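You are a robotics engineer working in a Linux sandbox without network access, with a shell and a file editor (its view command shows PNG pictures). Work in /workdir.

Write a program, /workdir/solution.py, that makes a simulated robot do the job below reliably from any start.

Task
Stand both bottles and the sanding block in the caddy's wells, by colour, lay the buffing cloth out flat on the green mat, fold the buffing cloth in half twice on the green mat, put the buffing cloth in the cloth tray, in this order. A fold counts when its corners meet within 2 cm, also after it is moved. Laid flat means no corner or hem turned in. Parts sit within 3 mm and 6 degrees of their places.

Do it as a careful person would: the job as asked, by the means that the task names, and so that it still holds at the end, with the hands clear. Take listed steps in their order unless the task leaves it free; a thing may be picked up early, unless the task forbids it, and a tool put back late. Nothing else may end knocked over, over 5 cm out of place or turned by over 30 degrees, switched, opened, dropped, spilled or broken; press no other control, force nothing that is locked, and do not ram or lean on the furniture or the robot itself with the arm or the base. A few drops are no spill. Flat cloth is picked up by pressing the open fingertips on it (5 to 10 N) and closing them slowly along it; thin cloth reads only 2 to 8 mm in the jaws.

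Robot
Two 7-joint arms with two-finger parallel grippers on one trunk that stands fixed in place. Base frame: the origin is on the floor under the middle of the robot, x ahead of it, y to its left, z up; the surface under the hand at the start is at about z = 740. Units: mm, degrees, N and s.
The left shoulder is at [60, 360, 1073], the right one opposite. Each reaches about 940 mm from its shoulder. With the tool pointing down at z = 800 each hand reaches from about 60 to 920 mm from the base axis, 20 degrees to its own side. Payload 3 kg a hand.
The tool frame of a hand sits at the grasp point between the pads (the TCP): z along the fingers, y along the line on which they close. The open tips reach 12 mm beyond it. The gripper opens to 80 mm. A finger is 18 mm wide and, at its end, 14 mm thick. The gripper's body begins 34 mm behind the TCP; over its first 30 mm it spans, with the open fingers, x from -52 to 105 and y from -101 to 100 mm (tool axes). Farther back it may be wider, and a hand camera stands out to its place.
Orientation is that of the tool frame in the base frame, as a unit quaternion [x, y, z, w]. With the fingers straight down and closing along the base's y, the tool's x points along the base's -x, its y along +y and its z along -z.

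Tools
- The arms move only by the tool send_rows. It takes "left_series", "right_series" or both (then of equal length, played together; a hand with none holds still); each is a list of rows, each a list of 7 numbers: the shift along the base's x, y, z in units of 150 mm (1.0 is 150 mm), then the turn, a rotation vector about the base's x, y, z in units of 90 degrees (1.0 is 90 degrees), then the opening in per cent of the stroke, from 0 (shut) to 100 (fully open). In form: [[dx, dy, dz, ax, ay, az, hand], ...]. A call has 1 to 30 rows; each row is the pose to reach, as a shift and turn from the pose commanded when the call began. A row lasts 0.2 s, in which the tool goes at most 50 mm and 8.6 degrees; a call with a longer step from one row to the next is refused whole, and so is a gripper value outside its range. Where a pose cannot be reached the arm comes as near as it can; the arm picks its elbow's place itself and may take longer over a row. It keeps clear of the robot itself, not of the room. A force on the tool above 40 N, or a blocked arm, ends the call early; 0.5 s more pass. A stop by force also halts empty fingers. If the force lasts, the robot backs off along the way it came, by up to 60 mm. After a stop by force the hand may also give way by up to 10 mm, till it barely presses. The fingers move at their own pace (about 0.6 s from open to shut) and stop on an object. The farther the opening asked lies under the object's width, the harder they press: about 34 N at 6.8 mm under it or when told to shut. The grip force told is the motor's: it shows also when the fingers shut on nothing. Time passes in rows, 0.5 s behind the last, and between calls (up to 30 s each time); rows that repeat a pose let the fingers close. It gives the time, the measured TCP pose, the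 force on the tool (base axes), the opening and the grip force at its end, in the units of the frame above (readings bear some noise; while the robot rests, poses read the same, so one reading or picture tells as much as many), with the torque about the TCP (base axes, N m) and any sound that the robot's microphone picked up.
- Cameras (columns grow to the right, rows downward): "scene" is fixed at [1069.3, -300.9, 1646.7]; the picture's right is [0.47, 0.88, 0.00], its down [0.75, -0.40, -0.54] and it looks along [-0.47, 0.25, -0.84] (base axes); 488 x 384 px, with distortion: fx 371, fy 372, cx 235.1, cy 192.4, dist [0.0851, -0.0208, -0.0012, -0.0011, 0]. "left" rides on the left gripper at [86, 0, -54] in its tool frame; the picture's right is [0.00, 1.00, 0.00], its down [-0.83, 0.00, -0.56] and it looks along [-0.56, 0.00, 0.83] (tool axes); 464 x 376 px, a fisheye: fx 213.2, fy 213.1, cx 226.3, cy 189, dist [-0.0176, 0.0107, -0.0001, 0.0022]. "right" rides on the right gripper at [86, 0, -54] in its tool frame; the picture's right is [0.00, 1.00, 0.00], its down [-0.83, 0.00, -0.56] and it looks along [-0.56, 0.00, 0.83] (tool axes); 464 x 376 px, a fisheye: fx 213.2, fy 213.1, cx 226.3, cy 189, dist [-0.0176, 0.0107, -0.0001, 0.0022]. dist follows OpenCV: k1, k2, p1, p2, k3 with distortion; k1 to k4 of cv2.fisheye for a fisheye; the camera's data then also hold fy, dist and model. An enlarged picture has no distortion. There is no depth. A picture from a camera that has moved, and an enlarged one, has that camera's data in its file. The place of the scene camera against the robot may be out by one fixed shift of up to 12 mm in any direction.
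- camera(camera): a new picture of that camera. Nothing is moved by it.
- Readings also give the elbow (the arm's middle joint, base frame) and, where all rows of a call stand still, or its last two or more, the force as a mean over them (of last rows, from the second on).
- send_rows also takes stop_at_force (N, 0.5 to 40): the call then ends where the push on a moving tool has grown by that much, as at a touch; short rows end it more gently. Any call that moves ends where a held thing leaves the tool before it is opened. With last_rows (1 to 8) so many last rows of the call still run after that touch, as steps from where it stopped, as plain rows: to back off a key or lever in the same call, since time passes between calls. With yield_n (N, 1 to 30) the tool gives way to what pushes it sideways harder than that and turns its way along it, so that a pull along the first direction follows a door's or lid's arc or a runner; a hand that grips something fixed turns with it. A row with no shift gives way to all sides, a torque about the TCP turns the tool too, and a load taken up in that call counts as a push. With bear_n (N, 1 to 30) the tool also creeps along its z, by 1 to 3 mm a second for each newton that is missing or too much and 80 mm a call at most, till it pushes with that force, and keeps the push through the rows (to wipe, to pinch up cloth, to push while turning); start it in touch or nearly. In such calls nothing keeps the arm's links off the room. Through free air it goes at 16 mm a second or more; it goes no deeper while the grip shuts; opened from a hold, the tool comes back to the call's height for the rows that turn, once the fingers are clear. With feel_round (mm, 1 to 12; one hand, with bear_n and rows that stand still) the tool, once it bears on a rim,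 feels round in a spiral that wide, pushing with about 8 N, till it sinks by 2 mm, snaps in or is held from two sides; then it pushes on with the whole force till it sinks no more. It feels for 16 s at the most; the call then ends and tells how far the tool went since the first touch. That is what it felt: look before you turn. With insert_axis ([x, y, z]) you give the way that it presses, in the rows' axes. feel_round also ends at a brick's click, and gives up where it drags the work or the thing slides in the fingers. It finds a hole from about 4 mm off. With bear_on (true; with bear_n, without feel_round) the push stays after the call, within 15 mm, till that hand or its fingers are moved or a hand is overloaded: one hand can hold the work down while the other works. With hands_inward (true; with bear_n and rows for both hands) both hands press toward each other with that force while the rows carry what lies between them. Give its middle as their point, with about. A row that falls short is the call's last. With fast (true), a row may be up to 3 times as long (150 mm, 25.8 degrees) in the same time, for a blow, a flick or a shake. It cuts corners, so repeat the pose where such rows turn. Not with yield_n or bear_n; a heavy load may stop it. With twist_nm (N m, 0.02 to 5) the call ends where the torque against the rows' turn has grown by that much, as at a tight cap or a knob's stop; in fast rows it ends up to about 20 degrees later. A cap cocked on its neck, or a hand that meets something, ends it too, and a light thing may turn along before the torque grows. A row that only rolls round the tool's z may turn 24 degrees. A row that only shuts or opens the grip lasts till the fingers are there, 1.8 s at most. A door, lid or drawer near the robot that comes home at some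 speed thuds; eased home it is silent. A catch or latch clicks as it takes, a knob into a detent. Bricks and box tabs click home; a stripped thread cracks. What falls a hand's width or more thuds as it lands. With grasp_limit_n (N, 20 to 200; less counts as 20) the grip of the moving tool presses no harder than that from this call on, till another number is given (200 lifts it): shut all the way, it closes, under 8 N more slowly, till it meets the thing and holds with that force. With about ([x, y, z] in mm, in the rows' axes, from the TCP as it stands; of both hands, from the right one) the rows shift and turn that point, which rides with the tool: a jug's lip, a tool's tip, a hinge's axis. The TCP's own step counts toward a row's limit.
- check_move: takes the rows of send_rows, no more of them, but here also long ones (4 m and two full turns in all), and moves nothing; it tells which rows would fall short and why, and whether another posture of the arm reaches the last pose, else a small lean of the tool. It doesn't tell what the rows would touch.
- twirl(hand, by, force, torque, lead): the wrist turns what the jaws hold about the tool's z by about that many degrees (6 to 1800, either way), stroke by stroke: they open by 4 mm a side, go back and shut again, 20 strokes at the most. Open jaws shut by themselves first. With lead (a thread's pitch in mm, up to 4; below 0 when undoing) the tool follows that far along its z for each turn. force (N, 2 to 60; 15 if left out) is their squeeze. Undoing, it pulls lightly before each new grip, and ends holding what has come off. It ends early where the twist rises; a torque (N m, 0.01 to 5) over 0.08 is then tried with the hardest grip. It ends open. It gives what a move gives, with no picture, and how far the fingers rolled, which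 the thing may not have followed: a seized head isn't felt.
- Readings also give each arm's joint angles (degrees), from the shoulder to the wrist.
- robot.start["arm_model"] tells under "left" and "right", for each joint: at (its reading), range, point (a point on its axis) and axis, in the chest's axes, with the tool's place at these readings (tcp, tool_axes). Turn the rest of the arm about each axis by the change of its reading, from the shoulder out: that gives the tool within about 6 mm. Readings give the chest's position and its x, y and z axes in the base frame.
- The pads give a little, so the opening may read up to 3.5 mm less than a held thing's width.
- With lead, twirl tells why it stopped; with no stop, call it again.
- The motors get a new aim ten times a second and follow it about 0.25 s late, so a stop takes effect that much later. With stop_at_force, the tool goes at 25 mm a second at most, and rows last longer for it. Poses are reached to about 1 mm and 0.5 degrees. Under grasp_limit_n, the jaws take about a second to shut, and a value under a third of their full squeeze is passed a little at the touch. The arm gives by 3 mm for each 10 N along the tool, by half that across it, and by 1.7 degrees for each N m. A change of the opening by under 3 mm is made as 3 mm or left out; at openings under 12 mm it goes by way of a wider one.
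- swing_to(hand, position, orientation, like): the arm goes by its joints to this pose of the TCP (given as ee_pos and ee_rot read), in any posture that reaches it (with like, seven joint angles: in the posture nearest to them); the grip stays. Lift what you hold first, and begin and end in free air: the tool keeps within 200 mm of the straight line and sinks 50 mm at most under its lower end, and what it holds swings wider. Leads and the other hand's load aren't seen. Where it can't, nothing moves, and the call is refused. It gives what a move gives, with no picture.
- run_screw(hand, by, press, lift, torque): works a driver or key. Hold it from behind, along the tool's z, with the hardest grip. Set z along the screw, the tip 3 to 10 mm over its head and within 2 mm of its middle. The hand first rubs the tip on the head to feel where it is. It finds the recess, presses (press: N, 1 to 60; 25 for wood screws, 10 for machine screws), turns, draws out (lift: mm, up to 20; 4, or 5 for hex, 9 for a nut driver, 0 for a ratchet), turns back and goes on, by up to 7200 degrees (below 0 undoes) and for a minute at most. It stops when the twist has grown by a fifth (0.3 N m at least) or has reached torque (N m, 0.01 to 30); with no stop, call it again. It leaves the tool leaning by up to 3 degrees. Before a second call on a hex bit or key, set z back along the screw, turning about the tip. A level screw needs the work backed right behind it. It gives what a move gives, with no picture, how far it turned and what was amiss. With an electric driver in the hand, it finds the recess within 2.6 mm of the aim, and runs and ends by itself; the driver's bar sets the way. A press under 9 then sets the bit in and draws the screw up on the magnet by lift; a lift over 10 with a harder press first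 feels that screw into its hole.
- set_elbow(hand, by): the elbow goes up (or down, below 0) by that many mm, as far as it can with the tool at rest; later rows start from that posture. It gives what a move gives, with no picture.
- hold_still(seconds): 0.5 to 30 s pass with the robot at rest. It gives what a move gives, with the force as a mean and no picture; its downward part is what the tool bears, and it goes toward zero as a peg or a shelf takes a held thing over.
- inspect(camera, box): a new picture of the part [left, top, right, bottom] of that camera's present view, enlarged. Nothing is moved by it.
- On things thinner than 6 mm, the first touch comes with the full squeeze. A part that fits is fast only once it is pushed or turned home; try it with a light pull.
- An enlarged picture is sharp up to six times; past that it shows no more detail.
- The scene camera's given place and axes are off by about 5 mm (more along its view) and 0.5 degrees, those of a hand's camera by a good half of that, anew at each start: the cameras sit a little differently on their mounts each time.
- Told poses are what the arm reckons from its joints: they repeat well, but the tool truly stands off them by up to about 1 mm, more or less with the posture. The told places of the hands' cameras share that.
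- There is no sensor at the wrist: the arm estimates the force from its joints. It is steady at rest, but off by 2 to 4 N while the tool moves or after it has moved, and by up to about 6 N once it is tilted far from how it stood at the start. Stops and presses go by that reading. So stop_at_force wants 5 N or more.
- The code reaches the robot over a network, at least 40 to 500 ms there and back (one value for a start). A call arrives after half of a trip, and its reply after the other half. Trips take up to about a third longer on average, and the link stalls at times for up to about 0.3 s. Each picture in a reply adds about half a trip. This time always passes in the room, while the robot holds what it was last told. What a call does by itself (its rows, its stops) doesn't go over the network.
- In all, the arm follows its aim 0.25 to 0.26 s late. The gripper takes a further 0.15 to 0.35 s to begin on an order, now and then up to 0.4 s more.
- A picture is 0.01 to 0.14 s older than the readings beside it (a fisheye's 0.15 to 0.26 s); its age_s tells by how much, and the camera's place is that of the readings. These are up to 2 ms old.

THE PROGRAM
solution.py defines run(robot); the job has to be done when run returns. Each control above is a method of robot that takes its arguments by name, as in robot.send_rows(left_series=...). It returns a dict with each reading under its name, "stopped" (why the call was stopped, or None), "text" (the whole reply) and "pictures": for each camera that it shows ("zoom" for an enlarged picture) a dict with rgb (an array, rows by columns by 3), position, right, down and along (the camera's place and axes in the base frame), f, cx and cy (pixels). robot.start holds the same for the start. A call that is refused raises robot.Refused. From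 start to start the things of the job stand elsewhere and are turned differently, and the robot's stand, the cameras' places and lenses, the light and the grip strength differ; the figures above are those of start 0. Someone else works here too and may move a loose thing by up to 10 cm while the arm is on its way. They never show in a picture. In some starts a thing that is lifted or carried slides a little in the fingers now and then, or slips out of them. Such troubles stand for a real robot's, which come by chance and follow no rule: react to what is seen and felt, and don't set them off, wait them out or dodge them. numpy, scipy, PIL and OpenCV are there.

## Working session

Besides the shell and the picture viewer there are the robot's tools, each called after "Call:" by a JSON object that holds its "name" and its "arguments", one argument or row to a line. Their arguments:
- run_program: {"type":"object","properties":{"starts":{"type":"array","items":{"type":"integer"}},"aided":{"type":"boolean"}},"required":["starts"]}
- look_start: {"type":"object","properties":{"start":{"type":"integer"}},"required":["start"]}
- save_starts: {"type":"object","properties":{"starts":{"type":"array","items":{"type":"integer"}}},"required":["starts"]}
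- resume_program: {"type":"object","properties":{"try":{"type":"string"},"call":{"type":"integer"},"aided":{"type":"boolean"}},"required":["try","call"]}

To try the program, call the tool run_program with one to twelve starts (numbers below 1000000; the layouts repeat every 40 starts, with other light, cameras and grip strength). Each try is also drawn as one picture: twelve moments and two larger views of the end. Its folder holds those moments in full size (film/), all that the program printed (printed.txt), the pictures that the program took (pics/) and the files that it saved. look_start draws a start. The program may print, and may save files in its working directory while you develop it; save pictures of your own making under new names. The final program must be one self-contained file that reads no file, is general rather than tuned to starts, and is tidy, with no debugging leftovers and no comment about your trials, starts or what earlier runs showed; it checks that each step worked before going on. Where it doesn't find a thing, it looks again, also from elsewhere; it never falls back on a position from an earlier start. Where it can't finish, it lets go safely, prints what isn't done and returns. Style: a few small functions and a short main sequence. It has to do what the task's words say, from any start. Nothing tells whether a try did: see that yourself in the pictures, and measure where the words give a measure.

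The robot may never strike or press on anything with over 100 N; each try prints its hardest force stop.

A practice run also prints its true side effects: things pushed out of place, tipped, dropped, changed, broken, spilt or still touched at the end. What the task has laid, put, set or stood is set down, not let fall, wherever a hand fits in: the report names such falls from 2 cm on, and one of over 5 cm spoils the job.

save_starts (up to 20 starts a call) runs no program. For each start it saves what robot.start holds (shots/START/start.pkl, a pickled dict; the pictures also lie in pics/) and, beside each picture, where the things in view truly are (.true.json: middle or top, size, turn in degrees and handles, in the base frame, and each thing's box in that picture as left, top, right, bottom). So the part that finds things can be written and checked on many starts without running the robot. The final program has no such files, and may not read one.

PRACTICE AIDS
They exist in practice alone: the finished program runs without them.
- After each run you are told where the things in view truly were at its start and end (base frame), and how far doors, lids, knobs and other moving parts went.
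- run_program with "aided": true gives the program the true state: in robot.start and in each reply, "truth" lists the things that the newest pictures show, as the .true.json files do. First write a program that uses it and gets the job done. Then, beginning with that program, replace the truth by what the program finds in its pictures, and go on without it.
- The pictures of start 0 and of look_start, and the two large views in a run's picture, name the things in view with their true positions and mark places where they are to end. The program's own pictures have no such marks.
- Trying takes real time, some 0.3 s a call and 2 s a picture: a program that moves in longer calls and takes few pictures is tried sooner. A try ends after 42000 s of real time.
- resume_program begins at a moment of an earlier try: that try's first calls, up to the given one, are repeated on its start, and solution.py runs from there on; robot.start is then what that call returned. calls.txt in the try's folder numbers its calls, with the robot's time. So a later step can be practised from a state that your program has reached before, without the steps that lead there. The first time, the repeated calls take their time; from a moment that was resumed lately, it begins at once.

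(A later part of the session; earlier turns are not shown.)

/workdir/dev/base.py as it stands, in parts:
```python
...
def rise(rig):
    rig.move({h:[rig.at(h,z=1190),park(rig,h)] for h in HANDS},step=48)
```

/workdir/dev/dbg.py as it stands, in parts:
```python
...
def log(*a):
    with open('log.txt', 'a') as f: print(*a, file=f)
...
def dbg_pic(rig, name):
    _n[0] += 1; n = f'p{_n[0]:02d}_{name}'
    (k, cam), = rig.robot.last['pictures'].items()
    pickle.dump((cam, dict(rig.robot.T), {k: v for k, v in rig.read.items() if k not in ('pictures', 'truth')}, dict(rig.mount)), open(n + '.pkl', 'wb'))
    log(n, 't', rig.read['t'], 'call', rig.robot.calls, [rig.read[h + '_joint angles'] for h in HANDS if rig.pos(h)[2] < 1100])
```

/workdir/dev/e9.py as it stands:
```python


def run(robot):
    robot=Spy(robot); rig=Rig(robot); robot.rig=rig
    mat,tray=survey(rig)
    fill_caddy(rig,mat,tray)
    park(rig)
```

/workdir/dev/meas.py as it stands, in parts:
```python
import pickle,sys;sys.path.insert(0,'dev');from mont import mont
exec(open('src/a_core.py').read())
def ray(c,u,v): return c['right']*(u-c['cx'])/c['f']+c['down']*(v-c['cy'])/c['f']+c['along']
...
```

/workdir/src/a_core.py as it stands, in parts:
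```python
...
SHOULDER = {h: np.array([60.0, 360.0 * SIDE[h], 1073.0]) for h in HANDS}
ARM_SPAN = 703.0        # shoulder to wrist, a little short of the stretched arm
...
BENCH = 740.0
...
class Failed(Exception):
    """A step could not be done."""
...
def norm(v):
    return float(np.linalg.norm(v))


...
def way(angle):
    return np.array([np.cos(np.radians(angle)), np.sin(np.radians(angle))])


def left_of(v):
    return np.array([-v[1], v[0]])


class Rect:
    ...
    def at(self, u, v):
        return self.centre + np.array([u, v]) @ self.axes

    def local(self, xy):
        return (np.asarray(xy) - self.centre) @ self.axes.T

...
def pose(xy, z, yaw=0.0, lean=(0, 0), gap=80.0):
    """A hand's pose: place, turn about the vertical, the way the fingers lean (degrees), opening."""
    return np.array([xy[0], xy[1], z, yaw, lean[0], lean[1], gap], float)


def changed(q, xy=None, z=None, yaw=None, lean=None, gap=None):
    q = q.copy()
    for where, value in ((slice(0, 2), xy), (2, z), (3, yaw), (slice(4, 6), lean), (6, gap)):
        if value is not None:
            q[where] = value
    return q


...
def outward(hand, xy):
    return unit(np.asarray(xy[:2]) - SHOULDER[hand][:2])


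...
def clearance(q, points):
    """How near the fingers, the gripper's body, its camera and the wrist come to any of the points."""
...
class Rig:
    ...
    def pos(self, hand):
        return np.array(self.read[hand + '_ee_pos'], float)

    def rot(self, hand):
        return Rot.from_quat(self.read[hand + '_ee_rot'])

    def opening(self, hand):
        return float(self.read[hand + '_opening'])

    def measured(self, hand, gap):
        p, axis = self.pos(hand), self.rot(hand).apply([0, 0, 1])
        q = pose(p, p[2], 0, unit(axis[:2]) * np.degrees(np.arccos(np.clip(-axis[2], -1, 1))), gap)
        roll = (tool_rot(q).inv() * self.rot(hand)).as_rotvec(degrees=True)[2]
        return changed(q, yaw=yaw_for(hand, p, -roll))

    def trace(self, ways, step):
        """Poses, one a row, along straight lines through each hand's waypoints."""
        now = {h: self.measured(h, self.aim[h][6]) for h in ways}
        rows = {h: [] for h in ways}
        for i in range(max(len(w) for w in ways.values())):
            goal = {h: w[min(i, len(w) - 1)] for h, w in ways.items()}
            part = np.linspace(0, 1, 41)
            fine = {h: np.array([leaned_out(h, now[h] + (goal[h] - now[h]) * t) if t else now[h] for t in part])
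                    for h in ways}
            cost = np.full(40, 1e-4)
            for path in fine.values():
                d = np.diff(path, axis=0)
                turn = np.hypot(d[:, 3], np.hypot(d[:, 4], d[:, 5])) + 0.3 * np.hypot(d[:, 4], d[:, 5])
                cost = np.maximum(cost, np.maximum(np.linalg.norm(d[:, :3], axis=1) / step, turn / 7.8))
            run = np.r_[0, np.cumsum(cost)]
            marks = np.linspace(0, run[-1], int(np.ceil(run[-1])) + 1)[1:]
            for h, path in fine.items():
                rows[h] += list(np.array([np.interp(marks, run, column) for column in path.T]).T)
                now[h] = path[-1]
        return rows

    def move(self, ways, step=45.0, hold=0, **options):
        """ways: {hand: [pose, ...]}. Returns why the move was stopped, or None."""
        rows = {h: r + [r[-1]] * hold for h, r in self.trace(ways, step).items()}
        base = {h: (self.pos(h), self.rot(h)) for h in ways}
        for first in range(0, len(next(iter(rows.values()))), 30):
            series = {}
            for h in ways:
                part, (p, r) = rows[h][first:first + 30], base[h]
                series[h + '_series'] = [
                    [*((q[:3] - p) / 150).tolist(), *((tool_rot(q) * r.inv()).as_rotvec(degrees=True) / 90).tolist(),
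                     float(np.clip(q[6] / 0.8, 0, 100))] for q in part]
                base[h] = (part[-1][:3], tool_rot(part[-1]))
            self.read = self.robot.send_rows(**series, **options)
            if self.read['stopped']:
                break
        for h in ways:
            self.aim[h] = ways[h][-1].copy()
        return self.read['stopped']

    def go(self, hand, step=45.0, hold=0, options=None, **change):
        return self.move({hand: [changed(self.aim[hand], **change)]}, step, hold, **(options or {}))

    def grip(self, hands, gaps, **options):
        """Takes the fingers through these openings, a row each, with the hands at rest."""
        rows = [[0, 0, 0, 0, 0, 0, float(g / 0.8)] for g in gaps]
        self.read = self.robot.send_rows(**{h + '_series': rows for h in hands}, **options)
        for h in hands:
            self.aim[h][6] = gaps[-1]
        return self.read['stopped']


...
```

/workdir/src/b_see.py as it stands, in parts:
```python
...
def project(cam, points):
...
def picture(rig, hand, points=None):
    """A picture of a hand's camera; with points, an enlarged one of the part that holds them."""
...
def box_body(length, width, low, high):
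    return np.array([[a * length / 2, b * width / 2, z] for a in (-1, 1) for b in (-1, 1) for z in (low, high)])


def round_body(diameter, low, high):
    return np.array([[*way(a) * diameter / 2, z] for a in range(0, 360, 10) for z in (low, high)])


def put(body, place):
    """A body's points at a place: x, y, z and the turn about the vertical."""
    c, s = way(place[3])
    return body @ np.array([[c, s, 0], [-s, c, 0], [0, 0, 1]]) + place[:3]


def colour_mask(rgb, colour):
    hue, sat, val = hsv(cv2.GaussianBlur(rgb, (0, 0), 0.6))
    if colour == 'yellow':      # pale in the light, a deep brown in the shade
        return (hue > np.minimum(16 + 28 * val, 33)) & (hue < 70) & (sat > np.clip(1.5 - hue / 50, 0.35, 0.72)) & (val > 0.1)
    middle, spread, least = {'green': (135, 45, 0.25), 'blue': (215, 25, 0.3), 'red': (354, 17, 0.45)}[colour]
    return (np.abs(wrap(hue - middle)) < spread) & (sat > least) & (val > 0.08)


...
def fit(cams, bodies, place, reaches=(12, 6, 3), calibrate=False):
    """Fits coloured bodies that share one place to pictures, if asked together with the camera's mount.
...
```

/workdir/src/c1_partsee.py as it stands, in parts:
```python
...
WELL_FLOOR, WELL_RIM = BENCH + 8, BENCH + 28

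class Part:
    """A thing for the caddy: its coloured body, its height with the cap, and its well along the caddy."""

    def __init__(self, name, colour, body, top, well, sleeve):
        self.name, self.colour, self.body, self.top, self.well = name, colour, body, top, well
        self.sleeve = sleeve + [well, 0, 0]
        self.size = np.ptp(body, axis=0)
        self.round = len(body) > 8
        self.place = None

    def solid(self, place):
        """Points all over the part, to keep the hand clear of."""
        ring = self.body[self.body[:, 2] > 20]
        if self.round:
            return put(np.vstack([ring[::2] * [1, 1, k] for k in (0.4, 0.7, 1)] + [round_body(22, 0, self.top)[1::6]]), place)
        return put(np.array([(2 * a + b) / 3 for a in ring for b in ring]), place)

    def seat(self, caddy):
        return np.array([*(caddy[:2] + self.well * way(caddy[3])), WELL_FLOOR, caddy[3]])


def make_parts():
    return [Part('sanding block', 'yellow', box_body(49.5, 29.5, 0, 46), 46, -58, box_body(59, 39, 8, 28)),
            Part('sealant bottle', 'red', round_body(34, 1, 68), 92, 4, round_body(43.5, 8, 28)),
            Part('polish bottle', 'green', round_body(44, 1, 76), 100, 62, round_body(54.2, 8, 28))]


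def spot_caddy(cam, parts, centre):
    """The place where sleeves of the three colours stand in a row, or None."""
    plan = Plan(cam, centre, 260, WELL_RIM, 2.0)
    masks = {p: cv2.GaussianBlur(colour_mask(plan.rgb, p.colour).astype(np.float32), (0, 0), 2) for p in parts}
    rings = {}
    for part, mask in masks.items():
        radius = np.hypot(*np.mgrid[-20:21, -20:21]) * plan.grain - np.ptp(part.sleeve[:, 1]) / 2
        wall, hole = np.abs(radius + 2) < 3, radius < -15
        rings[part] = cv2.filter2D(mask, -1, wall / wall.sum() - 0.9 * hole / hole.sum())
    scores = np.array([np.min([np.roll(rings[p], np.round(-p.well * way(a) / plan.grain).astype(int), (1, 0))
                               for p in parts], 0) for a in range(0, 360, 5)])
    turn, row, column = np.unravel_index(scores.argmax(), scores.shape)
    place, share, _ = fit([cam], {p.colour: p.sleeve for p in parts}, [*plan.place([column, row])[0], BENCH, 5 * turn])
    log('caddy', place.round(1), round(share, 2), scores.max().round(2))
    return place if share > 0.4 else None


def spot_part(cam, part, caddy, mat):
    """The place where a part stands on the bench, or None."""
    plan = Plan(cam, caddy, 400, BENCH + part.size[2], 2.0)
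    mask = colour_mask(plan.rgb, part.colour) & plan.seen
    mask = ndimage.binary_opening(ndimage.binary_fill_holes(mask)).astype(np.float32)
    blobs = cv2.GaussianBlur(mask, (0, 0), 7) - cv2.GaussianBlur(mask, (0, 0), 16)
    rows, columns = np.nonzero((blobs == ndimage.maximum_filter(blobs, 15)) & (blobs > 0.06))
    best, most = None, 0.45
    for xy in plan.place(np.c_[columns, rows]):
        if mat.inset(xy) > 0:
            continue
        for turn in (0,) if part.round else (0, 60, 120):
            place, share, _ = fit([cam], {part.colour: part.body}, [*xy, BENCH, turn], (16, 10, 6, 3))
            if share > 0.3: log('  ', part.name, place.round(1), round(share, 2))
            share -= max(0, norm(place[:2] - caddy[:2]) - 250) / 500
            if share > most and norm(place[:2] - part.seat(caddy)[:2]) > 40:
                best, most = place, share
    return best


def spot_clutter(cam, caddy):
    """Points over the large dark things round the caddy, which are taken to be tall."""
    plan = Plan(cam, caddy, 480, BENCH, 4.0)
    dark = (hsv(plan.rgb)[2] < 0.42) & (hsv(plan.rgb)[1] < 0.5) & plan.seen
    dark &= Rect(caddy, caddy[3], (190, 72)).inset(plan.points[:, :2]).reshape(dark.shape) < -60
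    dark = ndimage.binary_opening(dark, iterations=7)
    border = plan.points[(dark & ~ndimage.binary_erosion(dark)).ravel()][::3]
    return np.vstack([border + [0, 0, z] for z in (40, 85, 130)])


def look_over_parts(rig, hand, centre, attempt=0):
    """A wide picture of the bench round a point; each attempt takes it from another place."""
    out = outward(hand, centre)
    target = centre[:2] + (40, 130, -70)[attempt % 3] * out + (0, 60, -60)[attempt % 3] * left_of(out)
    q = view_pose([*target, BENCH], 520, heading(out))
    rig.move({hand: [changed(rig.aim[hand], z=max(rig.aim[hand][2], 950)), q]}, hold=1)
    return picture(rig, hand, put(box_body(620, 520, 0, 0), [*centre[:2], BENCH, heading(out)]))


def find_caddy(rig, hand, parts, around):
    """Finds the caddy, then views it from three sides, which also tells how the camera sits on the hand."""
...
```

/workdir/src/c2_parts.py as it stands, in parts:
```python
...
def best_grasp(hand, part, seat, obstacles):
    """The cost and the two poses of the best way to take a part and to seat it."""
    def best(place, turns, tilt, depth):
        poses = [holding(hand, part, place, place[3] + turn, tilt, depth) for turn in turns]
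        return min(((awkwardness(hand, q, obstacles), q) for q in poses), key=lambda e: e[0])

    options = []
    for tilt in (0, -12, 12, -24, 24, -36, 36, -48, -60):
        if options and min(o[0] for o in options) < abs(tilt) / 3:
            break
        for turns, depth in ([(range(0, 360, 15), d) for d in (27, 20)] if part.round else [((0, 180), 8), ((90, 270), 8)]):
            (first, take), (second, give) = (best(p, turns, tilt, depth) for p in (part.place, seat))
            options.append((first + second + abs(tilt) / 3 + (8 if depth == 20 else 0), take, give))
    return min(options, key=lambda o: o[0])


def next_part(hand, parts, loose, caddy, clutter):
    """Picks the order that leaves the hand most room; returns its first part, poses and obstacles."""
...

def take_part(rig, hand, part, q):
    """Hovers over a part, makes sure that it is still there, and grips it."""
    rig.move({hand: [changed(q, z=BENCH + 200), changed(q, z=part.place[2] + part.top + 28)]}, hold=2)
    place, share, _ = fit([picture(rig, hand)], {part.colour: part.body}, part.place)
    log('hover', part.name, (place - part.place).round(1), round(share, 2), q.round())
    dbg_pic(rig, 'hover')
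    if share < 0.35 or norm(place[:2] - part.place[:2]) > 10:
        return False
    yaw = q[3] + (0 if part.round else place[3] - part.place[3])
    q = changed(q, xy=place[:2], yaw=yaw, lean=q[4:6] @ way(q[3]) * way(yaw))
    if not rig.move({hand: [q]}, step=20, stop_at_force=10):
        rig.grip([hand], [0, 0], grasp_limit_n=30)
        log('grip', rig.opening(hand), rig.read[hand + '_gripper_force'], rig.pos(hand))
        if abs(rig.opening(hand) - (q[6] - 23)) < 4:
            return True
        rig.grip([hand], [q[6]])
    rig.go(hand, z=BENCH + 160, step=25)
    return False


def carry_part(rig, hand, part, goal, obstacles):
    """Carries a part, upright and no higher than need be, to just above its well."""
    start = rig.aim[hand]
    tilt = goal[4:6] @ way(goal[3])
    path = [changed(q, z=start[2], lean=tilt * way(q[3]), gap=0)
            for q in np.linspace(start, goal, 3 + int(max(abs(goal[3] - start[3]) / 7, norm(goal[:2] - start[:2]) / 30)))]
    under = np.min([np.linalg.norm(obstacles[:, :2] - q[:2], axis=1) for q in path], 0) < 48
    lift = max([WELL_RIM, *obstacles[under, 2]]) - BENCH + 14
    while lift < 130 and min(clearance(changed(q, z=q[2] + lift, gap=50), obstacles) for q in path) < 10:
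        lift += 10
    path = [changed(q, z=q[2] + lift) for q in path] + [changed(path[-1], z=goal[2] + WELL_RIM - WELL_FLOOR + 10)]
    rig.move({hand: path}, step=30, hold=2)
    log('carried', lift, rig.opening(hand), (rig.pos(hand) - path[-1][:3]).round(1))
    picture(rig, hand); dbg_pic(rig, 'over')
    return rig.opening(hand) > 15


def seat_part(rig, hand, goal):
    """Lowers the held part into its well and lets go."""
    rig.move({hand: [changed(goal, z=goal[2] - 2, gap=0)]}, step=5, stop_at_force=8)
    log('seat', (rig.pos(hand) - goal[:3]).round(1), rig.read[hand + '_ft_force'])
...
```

View /workdir/dev/m1.png

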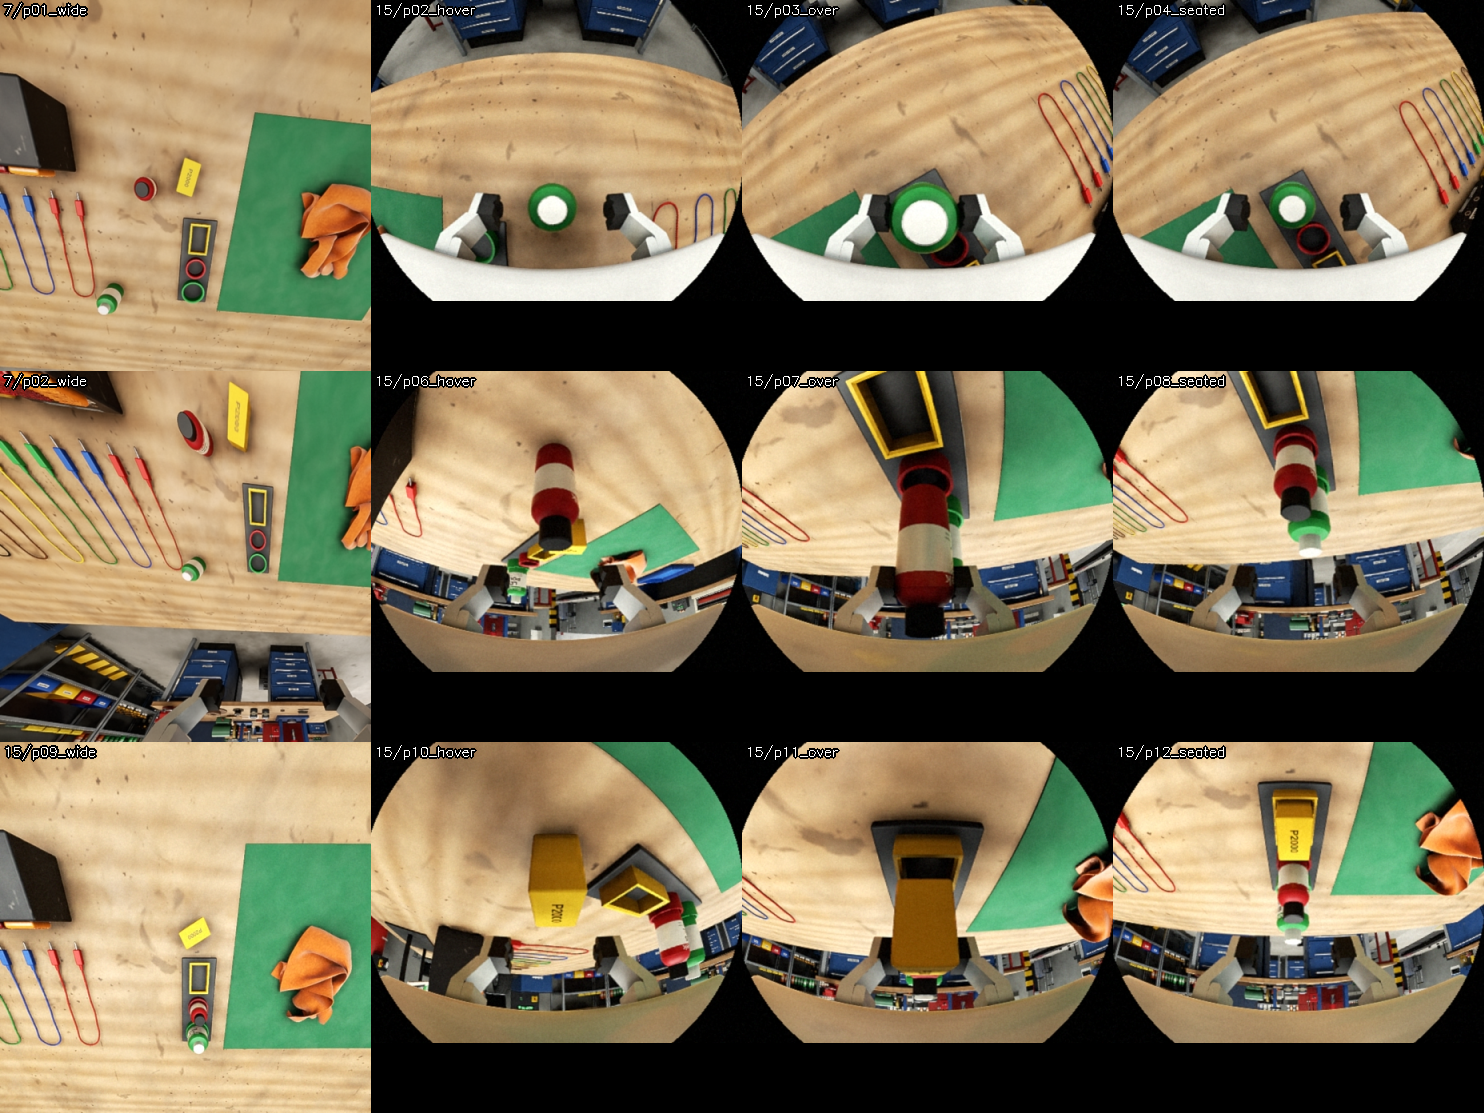

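```bash
cd /workdir && python3 - <<'EOF'
s=open('src/c1_partsee.py').read()
a=s.index('class Part'); b=s.index('def spot_caddy')
s=s[:a]+'''class Part:
    """A thing for the caddy. pieces: its convex pieces from the foot up, and whether each has the part's colour."""

    def __init__(self, name, colour, body, pieces, well, sleeve):
        self.name, self.colour, self.body, self.pieces, self.well = name, colour, body, pieces, well
        self.sleeve = sleeve + [well, 0, 0]
        self.size, self.top = np.ptp(body, axis=0), pieces[-1][0][:, 2].max()
        self.round = len(body) > 8
        self.place = None

    def solid(self, place):
        """Points all over the part, to keep the hand clear of."""
        if self.round:
            return put(np.vstack([points[1::4] for points, _ in self.pieces]), place)
        return put(np.array([(2 * a + b) / 3 for a in self.body[1::2] for b in self.body[1::2]]), place)

    def seat(self, caddy):
        return np.array([*(caddy[:2] + self.well * way(caddy[3])), WELL_FLOOR, caddy[3]])


def bottle(name, colour, width, label, shoulder, well):
    pieces = [(round_body(width, 0, 31), 1), (round_body(width, 31, label), 0), (round_body(width, label, shoulder), 1),
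              (round_body(22, shoulder + 8, shoulder + 24), 0)]
    return Part(name, colour, round_body(width, 1, shoulder), pieces, well, round_body(width + 9.8, 8, 28))


def make_parts():
    block = box_body(49.5, 29.5, 0, 46)
    return [Part('sanding block', 'yellow', block, [(block, 1)], -58, box_body(59, 39, 8, 28)),
            bottle('sealant bottle', 'red', 34, 59, 68, 4), bottle('polish bottle', 'green', 44, 64, 76, 62)]


def likeness(cam, part, place, caddy=None):
    """How well the colour in a picture agrees with the part at a place, from 0 to 1."""
    drawn, near = np.zeros((2, *cam['rgb'].shape[:2]), np.uint8)
    pieces = [(put(points, place), shade) for points, shade in part.pieces]
    margin = int(12 * cam['f'] / norm(place[:3] - cam['position'])) + 1
    for points, shade in ([] if caddy is None else [(put(part.sleeve, caddy), 1)]) + pieces:
        hull = cv2.convexHull(np.clip(project(cam, points), -999, 999).round().astype(np.int32))
        cv2.fillConvexPoly(drawn, hull, shade)
        cv2.polylines(cv2.fillConvexPoly(near, hull, 1), [hull], True, 1, margin)
    seen = colour_mask(cam['rgb'], part.colour) & near
    return (seen & drawn).sum() / max((seen | drawn).sum(), 1)


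'''+s[b:]
a=s.index('    best, most = None'); b=s.index('def spot_clutter')
s=s[:a]+'''    best, most = None, 0.45
    for xy in plan.place(np.c_[columns, rows]):
        for turn in (0,) if part.round else (0, 60, 120):
            place = fit([cam], {part.colour: part.body}, [*xy, BENCH, turn], (16, 10, 6, 3))[0]
            score = likeness(cam, part, place) - max(0, norm(place[:2] - caddy[:2]) - 280) / 700
            if score > 0.35: log('  ', part.name, place.round(1), round(score, 2))
            if score > most and norm(place[:2] - part.seat(caddy)[:2]) > 40:
                best, most = place, score
    return best


'''+s[b:]
s=s.replace("(40, 130, -70)","(20, 90, -70)")
s=s.replace("q]}, hold=1)\n    return picture(rig, hand, put(box_body(620","q]}, hold=1)\n    rig.lift_elbow(hand)\n    return picture(rig, hand, put(box_body(620")
open('src/c1_partsee.py','w').write(s)

a=open('src/a_core.py').read()
a=a.replace("def trace(self, ways, step):","def trace(self, ways, step, span):").replace("now[h]) * t) if t","now[h]) * t, span) if t")
a=a.replace("def move(self, ways, step=45.0, hold=0, **options):","def move(self, ways, step=45.0, hold=0, exact=False, **options):")
a=a.replace('Returns why the move was stopped, or None."""','Unless exact, far hands lean outward. Returns why it was stopped, or None."""')
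a=a.replace("self.trace(ways, step)","self.trace(ways, step, np.inf if exact else ARM_SPAN)")
i=a.index("    def go("); j=a.index("    def grip(")
a=a[:i]+'''    def rise(self, hand, z):
        return self.move({hand: [changed(self.measured(hand, self.aim[hand][6]), z=z)]}, step=25, exact=True)

    def lift_elbow(self, hand):
        """Brings an elbow that has swung aside back up."""
        wrist = self.pos(hand) - self.rot(hand).apply([0, 0, 207])
        elbow = np.array(self.read[hand + '_elbow']) - SHOULDER[hand]
        if abs(elbow[:2] @ left_of(outward(hand, wrist))) > 70:
            t = self.read['t']; j = self.read[hand + '_joint angles']
            self.read = self.robot.set_elbow(hand=hand, by=200)
            log('elbow', hand, elbow.round(), j, '->', self.read[hand + '_joint angles'], round(self.read['t'] - t, 1), self.read['stopped'])

'''+a[j:]
open('src/a_core.py','w').write(a)

s=open('src/c2_parts.py').read()
s=s.replace("-36, 36, -48, -60","-36, 36, -45, -54")
a=s.index('def take_part')
s=s[:a]+'''def take_part(rig, hand, part, q):
    """Hovers over a part, makes sure that it is still there, and grips it."""
    rig.move({hand: [changed(q, z=BENCH + 200)]})
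    rig.lift_elbow(hand)
    rig.move({hand: [changed(q, z=part.place[2] + part.top + 28)]}, hold=2, exact=True)
    cam = picture(rig, hand)
    place = fit([cam], {part.colour: part.body}, part.place)[0]
    log('hover', part.name, (place - part.place).round(1), round(likeness(cam, part, place), 2), q.round())
    dbg_pic(rig, 'hover')
    if likeness(cam, part, place) < 0.5 or norm(place[:2] - part.place[:2]) > 10:
        return False
    yaw = q[3] + (0 if part.round else place[3] - part.place[3])
    q = changed(q, xy=place[:2], yaw=yaw, lean=q[4:6] @ way(q[3]) * way(yaw))
    if not rig.move({hand: [q]}, step=20, exact=True, stop_at_force=10):
        rig.grip([hand], [0, 0], grasp_limit_n=30)
        log('grip', rig.opening(hand), rig.read[hand + '_gripper_force'], rig.pos(hand))
        if abs(rig.opening(hand) - (q[6] - 23)) < 4:
            return True
        rig.grip([hand], [q[6]])
    rig.rise(hand, BENCH + 160)
    return False


def carry_part(rig, hand, goal, obstacles):
    """Carries a part, upright and over what is in the way, to 30 mm above a pose."""
    start = rig.aim[hand]
    tilt = goal[4:6] @ way(goal[3])
    path = [changed(q, z=min(start[2], goal[2]), lean=tilt * way(q[3]), gap=0)
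            for q in np.linspace(start, goal, 3 + int(max(abs(goal[3] - start[3]) / 7, norm(goal[:2] - start[:2]) / 30)))]
    under = np.min([np.linalg.norm(obstacles[:, :2] - q[:2], axis=1) for q in path], 0) < 48
    lift = max([WELL_RIM, *obstacles[under, 2]]) - BENCH + 16
    while lift < 130 and min(clearance(changed(q, z=q[2] + lift, gap=50), obstacles) for q in path) < 10:
        lift += 10
    path = [changed(q, z=q[2] + lift) for q in path] + [changed(path[-1], z=goal[2] + 30)]
    stopped = rig.move({hand: path}, step=30, hold=2, exact=True)
    log('carried', lift, rig.opening(hand), (rig.pos(hand) - path[-1][:3]).round(1))
    picture(rig, hand); dbg_pic(rig, 'over')
    return not stopped and rig.opening(hand) > 15


def lower_part(rig, hand, goal):
    """Lowers the held part till it stands, feeling for the hole if it meets a rim. Tells whether it went down."""
    rig.move({hand: [changed(goal, z=goal[2] - 2, gap=0)]}, step=5, exact=True, stop_at_force=8)
    log('seat', (rig.pos(hand) - goal[:3]).round(1), rig.read[hand + '_ft_force'])
    if rig.pos(hand)[2] > goal[2] + 13:
        rig.grip([hand], [0] * 3, bear_n=10, feel_round=6, insert_axis=[0, 0, -1])
        log('felt', (rig.pos(hand) - goal[:3]).round(1))
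    return rig.pos(hand)[2] <= goal[2] + 13


def release_part(rig, hand):
    rig.grip([hand], [min(rig.opening(hand) + 16, 80)], grasp_limit_n=200)
    rig.rise(hand, max(rig.pos(hand)[2], BENCH + 150))


def seat_part(rig, hand, part, caddy, take, give, obstacles):
    """Takes a part to its well; one that will not go in is stood back on the bench. Tells whether it is seated."""
    if not take_part(rig, hand, part, take):
        return False
    if not (carry_part(rig, hand, give, obstacles) and lower_part(rig, hand, give)) and rig.opening(hand) > 15:
        rig.aim[hand] = changed(rig.measured(hand, 0), z=give[2])
        carry_part(rig, hand, take, obstacles)
        lower_part(rig, hand, take)
    release_part(rig, hand)
    cam, seat = picture(rig, hand), part.seat(caddy)
    dbg_pic(rig, 'seated')
    log('seated', [round(likeness(cam, part, seat + [0, 0, z, 0], caddy), 2) for z in (0, 10, 20)])
    return likeness(cam, part, seat, caddy) > max(0.6, likeness(cam, part, seat + [0, 0, 20, 0], caddy))


def fill_caddy(rig, mat, tray):
    """Stands the three parts in their wells. Returns points all over the filled caddy."""
    side = -np.sign(mat.local(tray.centre)[1])
    hand, around = 'left' if side > 0 else 'right', mat.at(0, side * 330)
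    parts = make_parts()
    caddy = find_caddy(rig, hand, parts, around)
    loose, misses = list(parts), 0
    while loose and misses < 7:
        cam = look_over_parts(rig, hand, (around + caddy[:2]) / 2, misses)
        dbg_pic(rig, 'wide')
        for part in loose:
            part.place = spot_part(cam, part, caddy, mat)
        if all(p.place is not None for p in loose):
            part, *plan = next_part(hand, parts, loose, caddy, spot_clutter(cam, caddy))
            if seat_part(rig, hand, part, caddy, *plan):
                part.place = part.seat(caddy)
                loose.remove(part)
                continue
        misses += 1
        log('MISS')
    if loose:
        raise Failed('not in the caddy: ' + ', '.join(p.name for p in loose))
    return np.vstack([p.solid(p.place) for p in parts] + [put(p.sleeve, caddy) for p in parts])
'''
open('src/c2_parts.py','w').write(s)
EOF
cat src/a_core.py src/b_see.py src/c1_partsee.py src/c2_parts.py dev/dbg.py dev/e9.py > solution.py
```

```text
(no output)
```

Call:
{"name": "run_program", "arguments": {
  "starts": [7,6,10,11,14,16],
  "aided": true
}}

```text
start 7: the program ran to its end; ended at 90 s after 54 calls; force stops 0; side effects: none; picture: runs/012_start7/film.png
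truly, at the start (base frame, mm): polish bottle middle [906.0, -379.0, 790.0], turned 58.0 degrees; sealant bottle middle [674.0, -315.0, 786.0], turned 119.0 degrees; sanding block middle [645.0, -244.0, 763.0], turned -7.0 degrees; buffing cloth middle [686.0, 74.0, 761.0], its own corners [[751.0, 57.0, 743.0], [772.0, 139.0, 759.0], [653.0, 61.0, 759.0], [629.0, -25.0, 752.0]], 23% lying open; green mat top [705.0, 66.0, 742.0], turned 96.0 degrees; cloth tray top [700.0, 440.0, 744.0], turned 76.0 degrees; wiring chart middle [498.0, -750.0, 930.0], turned 96.0 degrees; cloth tray middle [700.0, 440.0, 752.0], turned 76.0 degrees; right lamp cluster middle [640.0, -529.0, 804.0], turned 96.0 degrees; breakout box middle [653.0, -734.0, 786.0], turned 96.0 degrees
truly, at the end (base frame, mm): polish bottle middle [863.0, -190.0, 798.0], turned 92.0 degrees; sealant bottle middle [806.0, -196.0, 794.0], turned 89.0 degrees; sanding block middle [743.0, -202.0, 771.0], turned 6.0 degrees; buffing cloth middle [686.0, 74.0, 761.0], its own corners [[751.0, 57.0, 743.0], [772.0, 139.0, 759.0], [653.0, 61.0, 759.0], [629.0, -25.0, 752.0]], 23% lying open; green mat top [705.0, 66.0, 742.0], turned 96.0 degrees; cloth tray top [700.0, 440.0, 744.0], turned 76.0 degrees; right lamp cluster middle [640.0, -529.0, 804.0], turned 96.0 degrees

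start 6: the program ran to its end; ended at 99 s after 51 calls; force stops 0; side effects: none; picture: runs/012_start6/film.png
truly, at the start (base frame, mm): polish bottle middle [523.0, 111.0, 790.0], turned 143.0 degrees; sealant bottle middle [874.0, 12.0, 786.0], turned 113.0 degrees; sanding block middle [604.0, 213.0, 763.0], turned -174.0 degrees; buffing cloth middle [796.0, -281.0, 759.0], its own corners [[747.0, -244.0, 743.0], [695.0, -300.0, 768.0], [840.0, -295.0, 743.0], [838.0, -186.0, 743.0]], 27% lying open; green mat top [748.0, -235.0, 742.0], turned -104.0 degrees; cloth tray top [692.0, -598.0, 744.0], turned -119.0 degrees; polishing caddy middle [744.0, 44.0, 754.0], turned -14.0 degrees; red test lead middle [787.0, 311.0, 742.0]; red plug middle [897.0, 259.0, 746.0], turned -104.0 degrees
truly, at the end (base frame, mm): polish bottle middle [682.0, 59.0, 798.0], turned 172.0 degrees; sealant bottle middle [740.0, 44.0, 794.0], turned 135.0 degrees; sanding block middle [799.0, 30.0, 771.0], turned 166.0 degrees; buffing cloth middle [796.0, -281.0, 759.0], its own corners [[747.0, -244.0, 743.0], [695.0, -300.0, 768.0], [840.0, -295.0, 743.0], [838.0, -186.0, 743.0]], 27% lying open; green mat top [748.0, -235.0, 742.0], turned -104.0 degrees; cloth tray top [692.0, -598.0, 744.0], turned -119.0 degrees

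start 10: the program crashed; ended at 96 s after 60 calls; force stops 7, the hardest at 225 N; side effects: none; picture: runs/012_start10/film.png
truly, at the start (base frame, mm): polish bottle middle [723.0, -358.0, 790.0], turned -23.0 degrees; sealant bottle middle [512.0, -224.0, 786.0], turned -68.0 degrees; sanding block middle [518.0, -330.0, 763.0], turned 68.0 degrees; buffing cloth middle [532.0, 72.0, 763.0], its own corners [[583.0, 62.0, 743.0], [606.0, 138.0, 762.0], [506.0, 39.0, 754.0], [528.0, -27.0, 746.0]], 21% lying open; green mat top [627.0, 96.0, 742.0], turned 87.0 degrees; cloth tray top [695.0, 418.0, 744.0], turned 85.0 degrees; polishing caddy middle [680.0, -178.0, 754.0], turned 177.0 degrees; red plug middle [568.0, -417.0, 746.0], turned 87.0 degrees; right lamp cluster middle [466.0, -481.0, 804.0], turned 87.0 degrees; red plug middle [565.0, -467.0, 746.0], turned 87.0 degrees; red test lead middle [685.0, -449.0, 742.0]; blue plug middle [562.0, -517.0, 746.0], turned 87.0 degrees; cloth tray middle [695.0, 418.0, 752.0], turned 85.0 degrees; blue test lead middle [679.0, -549.0, 742.0]; blue plug middle [559.0, -566.0, 746.0], turned 87.0 degrees; green plug middle [556.0, -616.0, 746.0], turned 87.0 degrees
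truly, at the end (base frame, mm): polish bottle middle [723.0, -358.0, 790.0], turned -23.0 degrees; sealant bottle middle [512.0, -224.0, 786.0], turned -68.0 degrees; sanding block middle [518.0, -330.0, 763.0], turned 68.0 degrees; buffing cloth middle [532.0, 72.0, 763.0], its own corners [[583.0, 62.0, 743.0], [606.0, 138.0, 762.0], [506.0, 39.0, 754.0], [528.0, -27.0, 746.0]], 21% lying open; green mat top [627.0, 96.0, 742.0], turned 87.0 degrees; cloth tray top [695.0, 418.0, 744.0], turned 85.0 degrees; red plug middle [568.0, -417.0, 746.0], turned 87.0 degrees; right lamp cluster middle [466.0, -481.0, 804.0], turned 87.0 degrees; red plug middle [565.0, -467.0, 746.0], turned 87.0 degrees; blue plug middle [562.0, -517.0, 746.0], turned 87.0 degrees; red test lead middle [685.0, -449.0, 742.0]; polishing caddy middle [680.0, -178.0, 754.0], turned 177.0 degrees; blue plug middle [559.0, -566.0, 746.0], turned 87.0 degrees; blue test lead middle [679.0, -549.0, 742.0]; green plug middle [556.0, -616.0, 746.0], turned 87.0 degrees; breakout box middle [445.0, -685.0, 786.0], turned 87.0 degrees
Traceback (most recent call last):
  File "solution.py", line 747, in run
    fill_caddy(rig,mat,tray)
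    ~~~~~~~~~~^^^^^^^^^^^^^^
  File "solution.py", line 686, in fill_caddy
    raise Failed('not in the caddy: ' + ', '.join(p.name for p in loose))
<run_path>.Failed: not in the caddy: sanding block, sealant bottle, polish bottle

start 11: the program crashed; ended at 121 s after 73 calls; force stops 1, the hardest at 88 N; side effects: none; picture: runs/012_start11/film.png
truly, at the start (base frame, mm): polish bottle middle [938.0, -283.0, 790.0], turned -44.0 degrees; sealant bottle middle [469.0, -95.0, 786.0], turned 95.0 degrees; sanding block middle [856.0, -231.0, 763.0], turned -79.0 degrees; buffing cloth middle [661.0, 138.0, 764.0], its own corners [[701.0, 85.0, 743.0], [754.0, 136.0, 759.0], [579.0, 119.0, 743.0], [617.0, 55.0, 746.0]], 23% lying open; green mat top [698.0, 151.0, 742.0], turned 88.0 degrees; cloth tray top [759.0, 524.0, 744.0], turned 113.0 degrees; wiring chart middle [382.0, -629.0, 930.0], turned 88.0 degrees; breakout box middle [537.0, -635.0, 786.0], turned 88.0 degrees; left lamp cluster middle [539.0, -840.0, 804.0], turned 88.0 degrees; green plug middle [646.0, -563.0, 746.0], turned 88.0 degrees; right lamp cluster middle [552.0, -430.0, 804.0], turned 88.0 degrees; blue plug middle [648.0, -513.0, 746.0], turned 88.0 degrees; blue plug middle [649.0, -463.0, 746.0], turned 88.0 degrees; cloth tray middle [759.0, 524.0, 752.0], turned 113.0 degrees; red plug middle [651.0, -413.0, 746.0], turned 88.0 degrees
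truly, at the end (base frame, mm): polish bottle middle [938.0, -283.0, 790.0], turned -44.0 degrees; sealant bottle middle [469.0, -95.0, 786.0], turned 95.0 degrees; sanding block middle [701.0, -119.0, 771.0], turned -2.0 degrees; buffing cloth middle [661.0, 138.0, 764.0], its own corners [[701.0, 85.0, 743.0], [754.0, 136.0, 759.0], [579.0, 119.0, 743.0], [617.0, 55.0, 746.0]], 23% lying open; green mat top [698.0, 151.0, 742.0], turned 88.0 degrees; cloth tray top [759.0, 524.0, 744.0], turned 113.0 degrees; red test lead middle [771.0, -392.0, 742.0]; polishing caddy middle [759.0, -122.0, 754.0], turned 178.0 degrees; blue test lead middle [767.0, -492.0, 742.0]; red plug middle [653.0, -363.0, 746.0], turned 88.0 degrees; red plug middle [651.0, -413.0, 746.0], turned 88.0 degrees; blue plug middle [649.0, -463.0, 746.0], turned 88.0 degrees; blue plug middle [648.0, -513.0, 746.0], turned 88.0 degrees; right lamp cluster middle [552.0, -430.0, 804.0], turned 88.0 degrees; green plug middle [646.0, -563.0, 746.0], turned 88.0 degrees
Traceback (most recent call last):
  File "solution.py", line 747, in run
    fill_caddy(rig,mat,tray)
    ~~~~~~~~~~^^^^^^^^^^^^^^
  File "solution.py", line 686, in fill_caddy
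    raise Failed('not in the caddy: ' + ', '.join(p.name for p in loose))
<run_path>.Failed: not in the caddy: sealant bottle, polish bottle

start 14: the program ran to its end; ended at 87 s after 53 calls; force stops 0; side effects: none; picture: runs/012_start14/film.png
truly, at the start (base frame, mm): polish bottle middle [871.0, -199.0, 790.0], turned -47.0 degrees; sealant bottle middle [648.0, -206.0, 786.0], turned 137.0 degrees; sanding block middle [717.0, -303.0, 763.0], turned -109.0 degrees; buffing cloth middle [632.0, 199.0, 761.0], its own corners [[674.0, 166.0, 743.0], [711.0, 243.0, 762.0], [582.0, 173.0, 743.0], [610.0, 106.0, 743.0]], 22% lying open; green mat top [709.0, 166.0, 742.0], turned 81.0 degrees; cloth tray top [820.0, 501.0, 744.0], turned 94.0 degrees; red plug middle [605.0, -339.0, 746.0], turned 81.0 degrees; right lamp cluster middle [498.0, -394.0, 804.0], turned 81.0 degrees; red plug middle [598.0, -388.0, 746.0], turned 81.0 degrees; red test lead middle [719.0, -382.0, 742.0]; polishing caddy middle [738.0, -111.0, 754.0], turned 171.0 degrees; blue plug middle [590.0, -438.0, 746.0], turned 81.0 degrees; blue test lead middle [704.0, -481.0, 742.0]; blue plug middle [583.0, -487.0, 746.0], turned 81.0 degrees; green plug middle [575.0, -537.0, 746.0], turned 81.0 degrees; breakout box middle [458.0, -595.0, 786.0], turned 81.0 degrees
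truly, at the end (base frame, mm): polish bottle middle [800.0, -121.0, 798.0], turned -11.0 degrees; sealant bottle middle [742.0, -112.0, 794.0], turned 82.0 degrees; sanding block middle [681.0, -102.0, 771.0], turned 171.0 degrees; buffing cloth middle [632.0, 199.0, 761.0], its own corners [[674.0, 166.0, 743.0], [711.0, 243.0, 762.0], [582.0, 173.0, 743.0], [610.0, 106.0, 743.0]], 22% lying open; green mat top [709.0, 166.0, 742.0], turned 81.0 degrees; cloth tray top [820.0, 501.0, 744.0], turned 94.0 degrees; right lamp cluster middle [498.0, -394.0, 804.0], turned 81.0 degrees; wiring chart middle [305.0, -572.0, 930.0], turned 81.0 degrees

start 16: the program ran to its end; ended at 118 s after 58 calls; force stops 0; side effects: none; picture: runs/012_start16/film.png
truly, at the start (base frame, mm): polish bottle middle [577.0, 442.0, 790.0], turned 43.0 degrees; sealant bottle middle [776.0, 553.0, 786.0], turned -138.0 degrees; sanding block middle [706.0, 540.0, 763.0], turned -161.0 degrees; buffing cloth middle [726.0, 51.0, 761.0], its own corners [[687.0, 90.0, 743.0], [637.0, 21.0, 757.0], [748.0, 90.0, 748.0], [761.0, 142.0, 745.0]], 20% lying open; green mat top [739.0, 107.0, 742.0], turned -79.0 degrees; cloth tray top [715.0, -262.0, 744.0], turned -65.0 degrees; blue test lead middle [530.0, 719.0, 742.0]; red test lead middle [549.0, 621.0, 742.0]
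truly, at the end (base frame, mm): polish bottle middle [559.0, 348.0, 798.0], turned 61.0 degrees; sealant bottle middle [615.0, 359.0, 794.0], turned -122.0 degrees; sanding block middle [677.0, 370.0, 771.0], turned -169.0 degrees; buffing cloth middle [726.0, 51.0, 761.0], its own corners [[687.0, 90.0, 743.0], [637.0, 21.0, 757.0], [748.0, 90.0, 748.0], [761.0, 142.0, 745.0]], 20% lying open; green mat top [739.0, 107.0, 742.0], turned -79.0 degrees; cloth tray top [715.0, -262.0, 744.0], turned -65.0 degrees
```

```bash
cd /workdir && head -14 runs/012_start10/log.txt | cut -c1-260; echo; grep -v '^   ' runs/012_start11/log.txt | head -30| cut -c1-260; sed -n 10,18p runs/012_start10/calls.txt | cut -c1-250;  grep -h -e MISS -e '^seat' -e felt -e hover\  runs/012_start{7,6,14,16}/log.txt | grep -v ^p
```

```text
caddy [ 684.  -177.2  740.   356.2] 0.9 0.45
calibrated [ 680.6 -177.8  740.   356.4] 1.0 [ 2.01 -0.57 -1.39 -0.09  0.2   0.02]
p01_wide t 21.4 call 13 []
   sanding block [ 518.  -327.3  740.    22.1] 0.66
   sanding block [ 517.8 -329.6  740.    68.2] 0.92
   sanding block [ 517.4 -328.7  740.    97.1] 0.71
   sanding block [ 621.3 -173.7  740.    -4.2] 0.38
   sealant bottle [ 511.2 -223.5  740.    -1.3] 0.65
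   polish bottle [ 721.1 -357.8  740.    40.7] 0.7
   polish bottle [ 739.5 -106.8  740.    29.7] 0.4
   polish bottle [456.  -84.7 740.   19.5] 0.39
   polish bottle [461.7 -46.1 740.  -34.2] 0.45
   polish bottle [578.2  -7.7 740.   21. ] 0.44
   polish bottle [745.2 -15.6 740.  -13.9] 0.42

caddy [ 763.8 -118.7  740.    -2.3] 0.86 0.44
calibrated [ 758.4 -121.5  740.    -1.7] 1.0 [-0.83 -0.66  6.24 -0.03  0.28 -0.01]
p01_wide t 20.9 call 13 []
order [('sanding block', 66), ('polish bottle', 18), ('sealant bottle', 10)]
hover sanding block [ 1.3 -1.8  0.   3.8] 0.9 [ 854. -230.  778.    9.   12.    2.   72.]
p02_hover t 26.3 call 16 [[6.8, 60.9, 3.9, 64.9, -4.6, 42.5, 2.4]]
  STOP call 17 stopped in row 1 (right hand): the arm was blocked (forearm on something outside); the commanded pose is now t
  call 17 the right forearm leant on something, up to 17 N
MISS
p03_wide t 32.0 call 20 []
order [('sanding block', 66), ('polish bottle', 19), ('sealant bottle', 10)]
hover sanding block [ 0.1 -2.   0.   3. ] 0.9 [ 855. -230.  778.   11.   12.    2.   72.]
p04_hover t 37.1 call 23 [[6.7, 61.0, 3.8, 64.8, -4.3, 42.4, 0.5]]
  STOP call 24 stopped in row 2 (right hand): the arm was blocked; the commanded pose is now the measured one
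  call 24 the right forearm leant on something, up to 35 N
MISS
p05_wide t 43.7 call 27 []
order [('sanding block', 66), ('polish bottle', 18), ('sealant bottle', 10)]
hover sanding block [ 2.  -1.9  0.   0.6] 0.91 [ 854. -230.  778.   12.   12.    2.   72.]
p06_hover t 49.5 call 30 [[6.3, 60.5, 4.3, 65.6, -4.4, 41.8, -0.6]]
  STOP call 31 stopped in row 2 (right hand): the arm was blocked (forearm on something outside); the commanded pose is now t
  call 31 the right forearm leant on something, up to 13 N
MISS
p07_wide t 55.8 call 34 []
order [('sanding block', 65), ('polish bottle', 17), ('sealant bottle', 10)]
hover sanding block [ 3.9 -3.4  0.   2.9] 0.9 [ 851. -229.  778.    9.   12.    2.   72.]
p08_hover t 60.8 call 37 [[7.2, 60.1, 3.4, 66.4, -4.2, 41.4, 2.7]]
  call 38 the right forearm leant on something, up to 10 N
grip 49.9 26.5 [ 854.9 -232.6  778. ]
carried 44.0 49.9 [-0.2  0.8  0. ]
10 18.6 s send_rows
11 18.9 s inspect
12 21.4 s send_rows
13 21.7 s inspect
14 24.7 s send_rows
15 26.3 s send_rows
16 26.5 s camera
17 27.8 s send_rows
18 29.4 s send_rows
MISS
hover polish bottle [-0.9  0.4  0.  -6.1] 0.84 [ 907. -379.  813.    2.   24.    1.   66.]
seat [ 0.7 -0.2  0. ] [-0.1, 0.5, 0.4]
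seated [np.float64(0.89), np.float64(0.61), np.float64(0.36)]
hover sealant bottle [-0.8  1.1  0.  18.6] 0.8 [ 674. -316.  805.   46.   17.   17.   56.]
seat [-0.   0.1 -1.3] [-0.5, -0.6, 0.8]
seated [np.float64(0.87), np.float64(0.55), np.float64(0.31)]
hover sanding block [-2.3  0.5  0.   0.6] 0.85 [ 646. -244.  778.   -7.   24.   -3.   52.]
seat [-0.9  0.5 15.7] [1.8, 1.4, -1.6]
felt [-2.4 -0.4 -0.1]
seated [np.float64(0.88), np.float64(0.79), np.float64(0.7)]
hover sanding block [ 1.3 -2.6  0.  -0.5] 0.92 [604. 215. 778.   6.  12.   1.  52.]
seat [0.6 0.4 0.2] [1.5, 0.2, 2.9]
seated [np.float64(0.92), np.float64(0.84), np.float64(0.74)]
hover sealant bottle [ 2.   0.6  0.  -8.3] 0.62 [ 873.   13.  812. -187.   45.   -5.   56.]
seat [ 0.5 -0.5  0.8] [0.2, 0.4, 6.3]
seated [np.float64(0.69), np.float64(0.61), np.float64(0.56)]
hover polish bottle [-0.8 -2.2  0.  -7.7] 0.83 [523. 113. 813. -73.   4. -11.  66.]
seat [-0.2 -0.3 -0.3] [-2.5, -0.3, 2.4]
seated [np.float64(0.74), np.float64(0.54), np.float64(0.36)]
hover polish bottle [  1.8   0.    0.  -22.9] 0.82 [ 870. -199.  813.   30.   21.   12.   66.]
seat [0.3 0.5 0.6] [0.6, 0.9, 2.4]
seated [np.float64(0.75), np.float64(0.57), np.float64(0.38)]
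MISS
hover sealant bottle [ 0.8 -0.9  0.  18.1] 0.82 [ 648. -205.  805.   61.   12.   21.   56.]
seat [-0.1  0.2 -0.1] [0.0, -1.2, 2.3]
seated [np.float64(0.87), np.float64(0.55), np.float64(0.3)]
hover sanding block [ 1.8 -1.2  0.  -1.2] 0.95 [ 717. -301.  778.   72.    8.   23.   52.]
seat [0.2 0.1 0. ] [1.1, 1.2, 3.8]
seated [np.float64(0.94), np.float64(0.84), np.float64(0.74)]
hover sanding block [-2.   1.4  0.  -0.7] 0.95 [709. 539. 778.  19.  11.   4.  52.]
seat [-0.3  0.8  0. ] [-2.0, -0.6, 0.0]
seated [np.float64(0.93), np.float64(0.85), np.float64(0.76)]
hover sealant bottle [-1.5  2.1  0.  37.4] 0.77 [778. 552. 805. -54.   0.  -0.  56.]
MISS
hover sealant bottle [-1.9  1.5  0.  35.8] 0.78 [778. 552. 805. -34.   0.  -0.  56.]
seat [0.2 0.1 0.6] [1.5, 0.1, 1.8]
seated [np.float64(0.83), np.float64(0.59), np.float64(0.36)]
hover polish bottle [-0.2 -0.1  0.  -1.2] 0.91 [578. 442. 813. -41.   9.  -8.  66.]
seat [-0.  -0.6  0.3] [-0.7, -1.1, -0.9]
seated [np.float64(0.8), np.float64(0.54), np.float64(0.35)]
```

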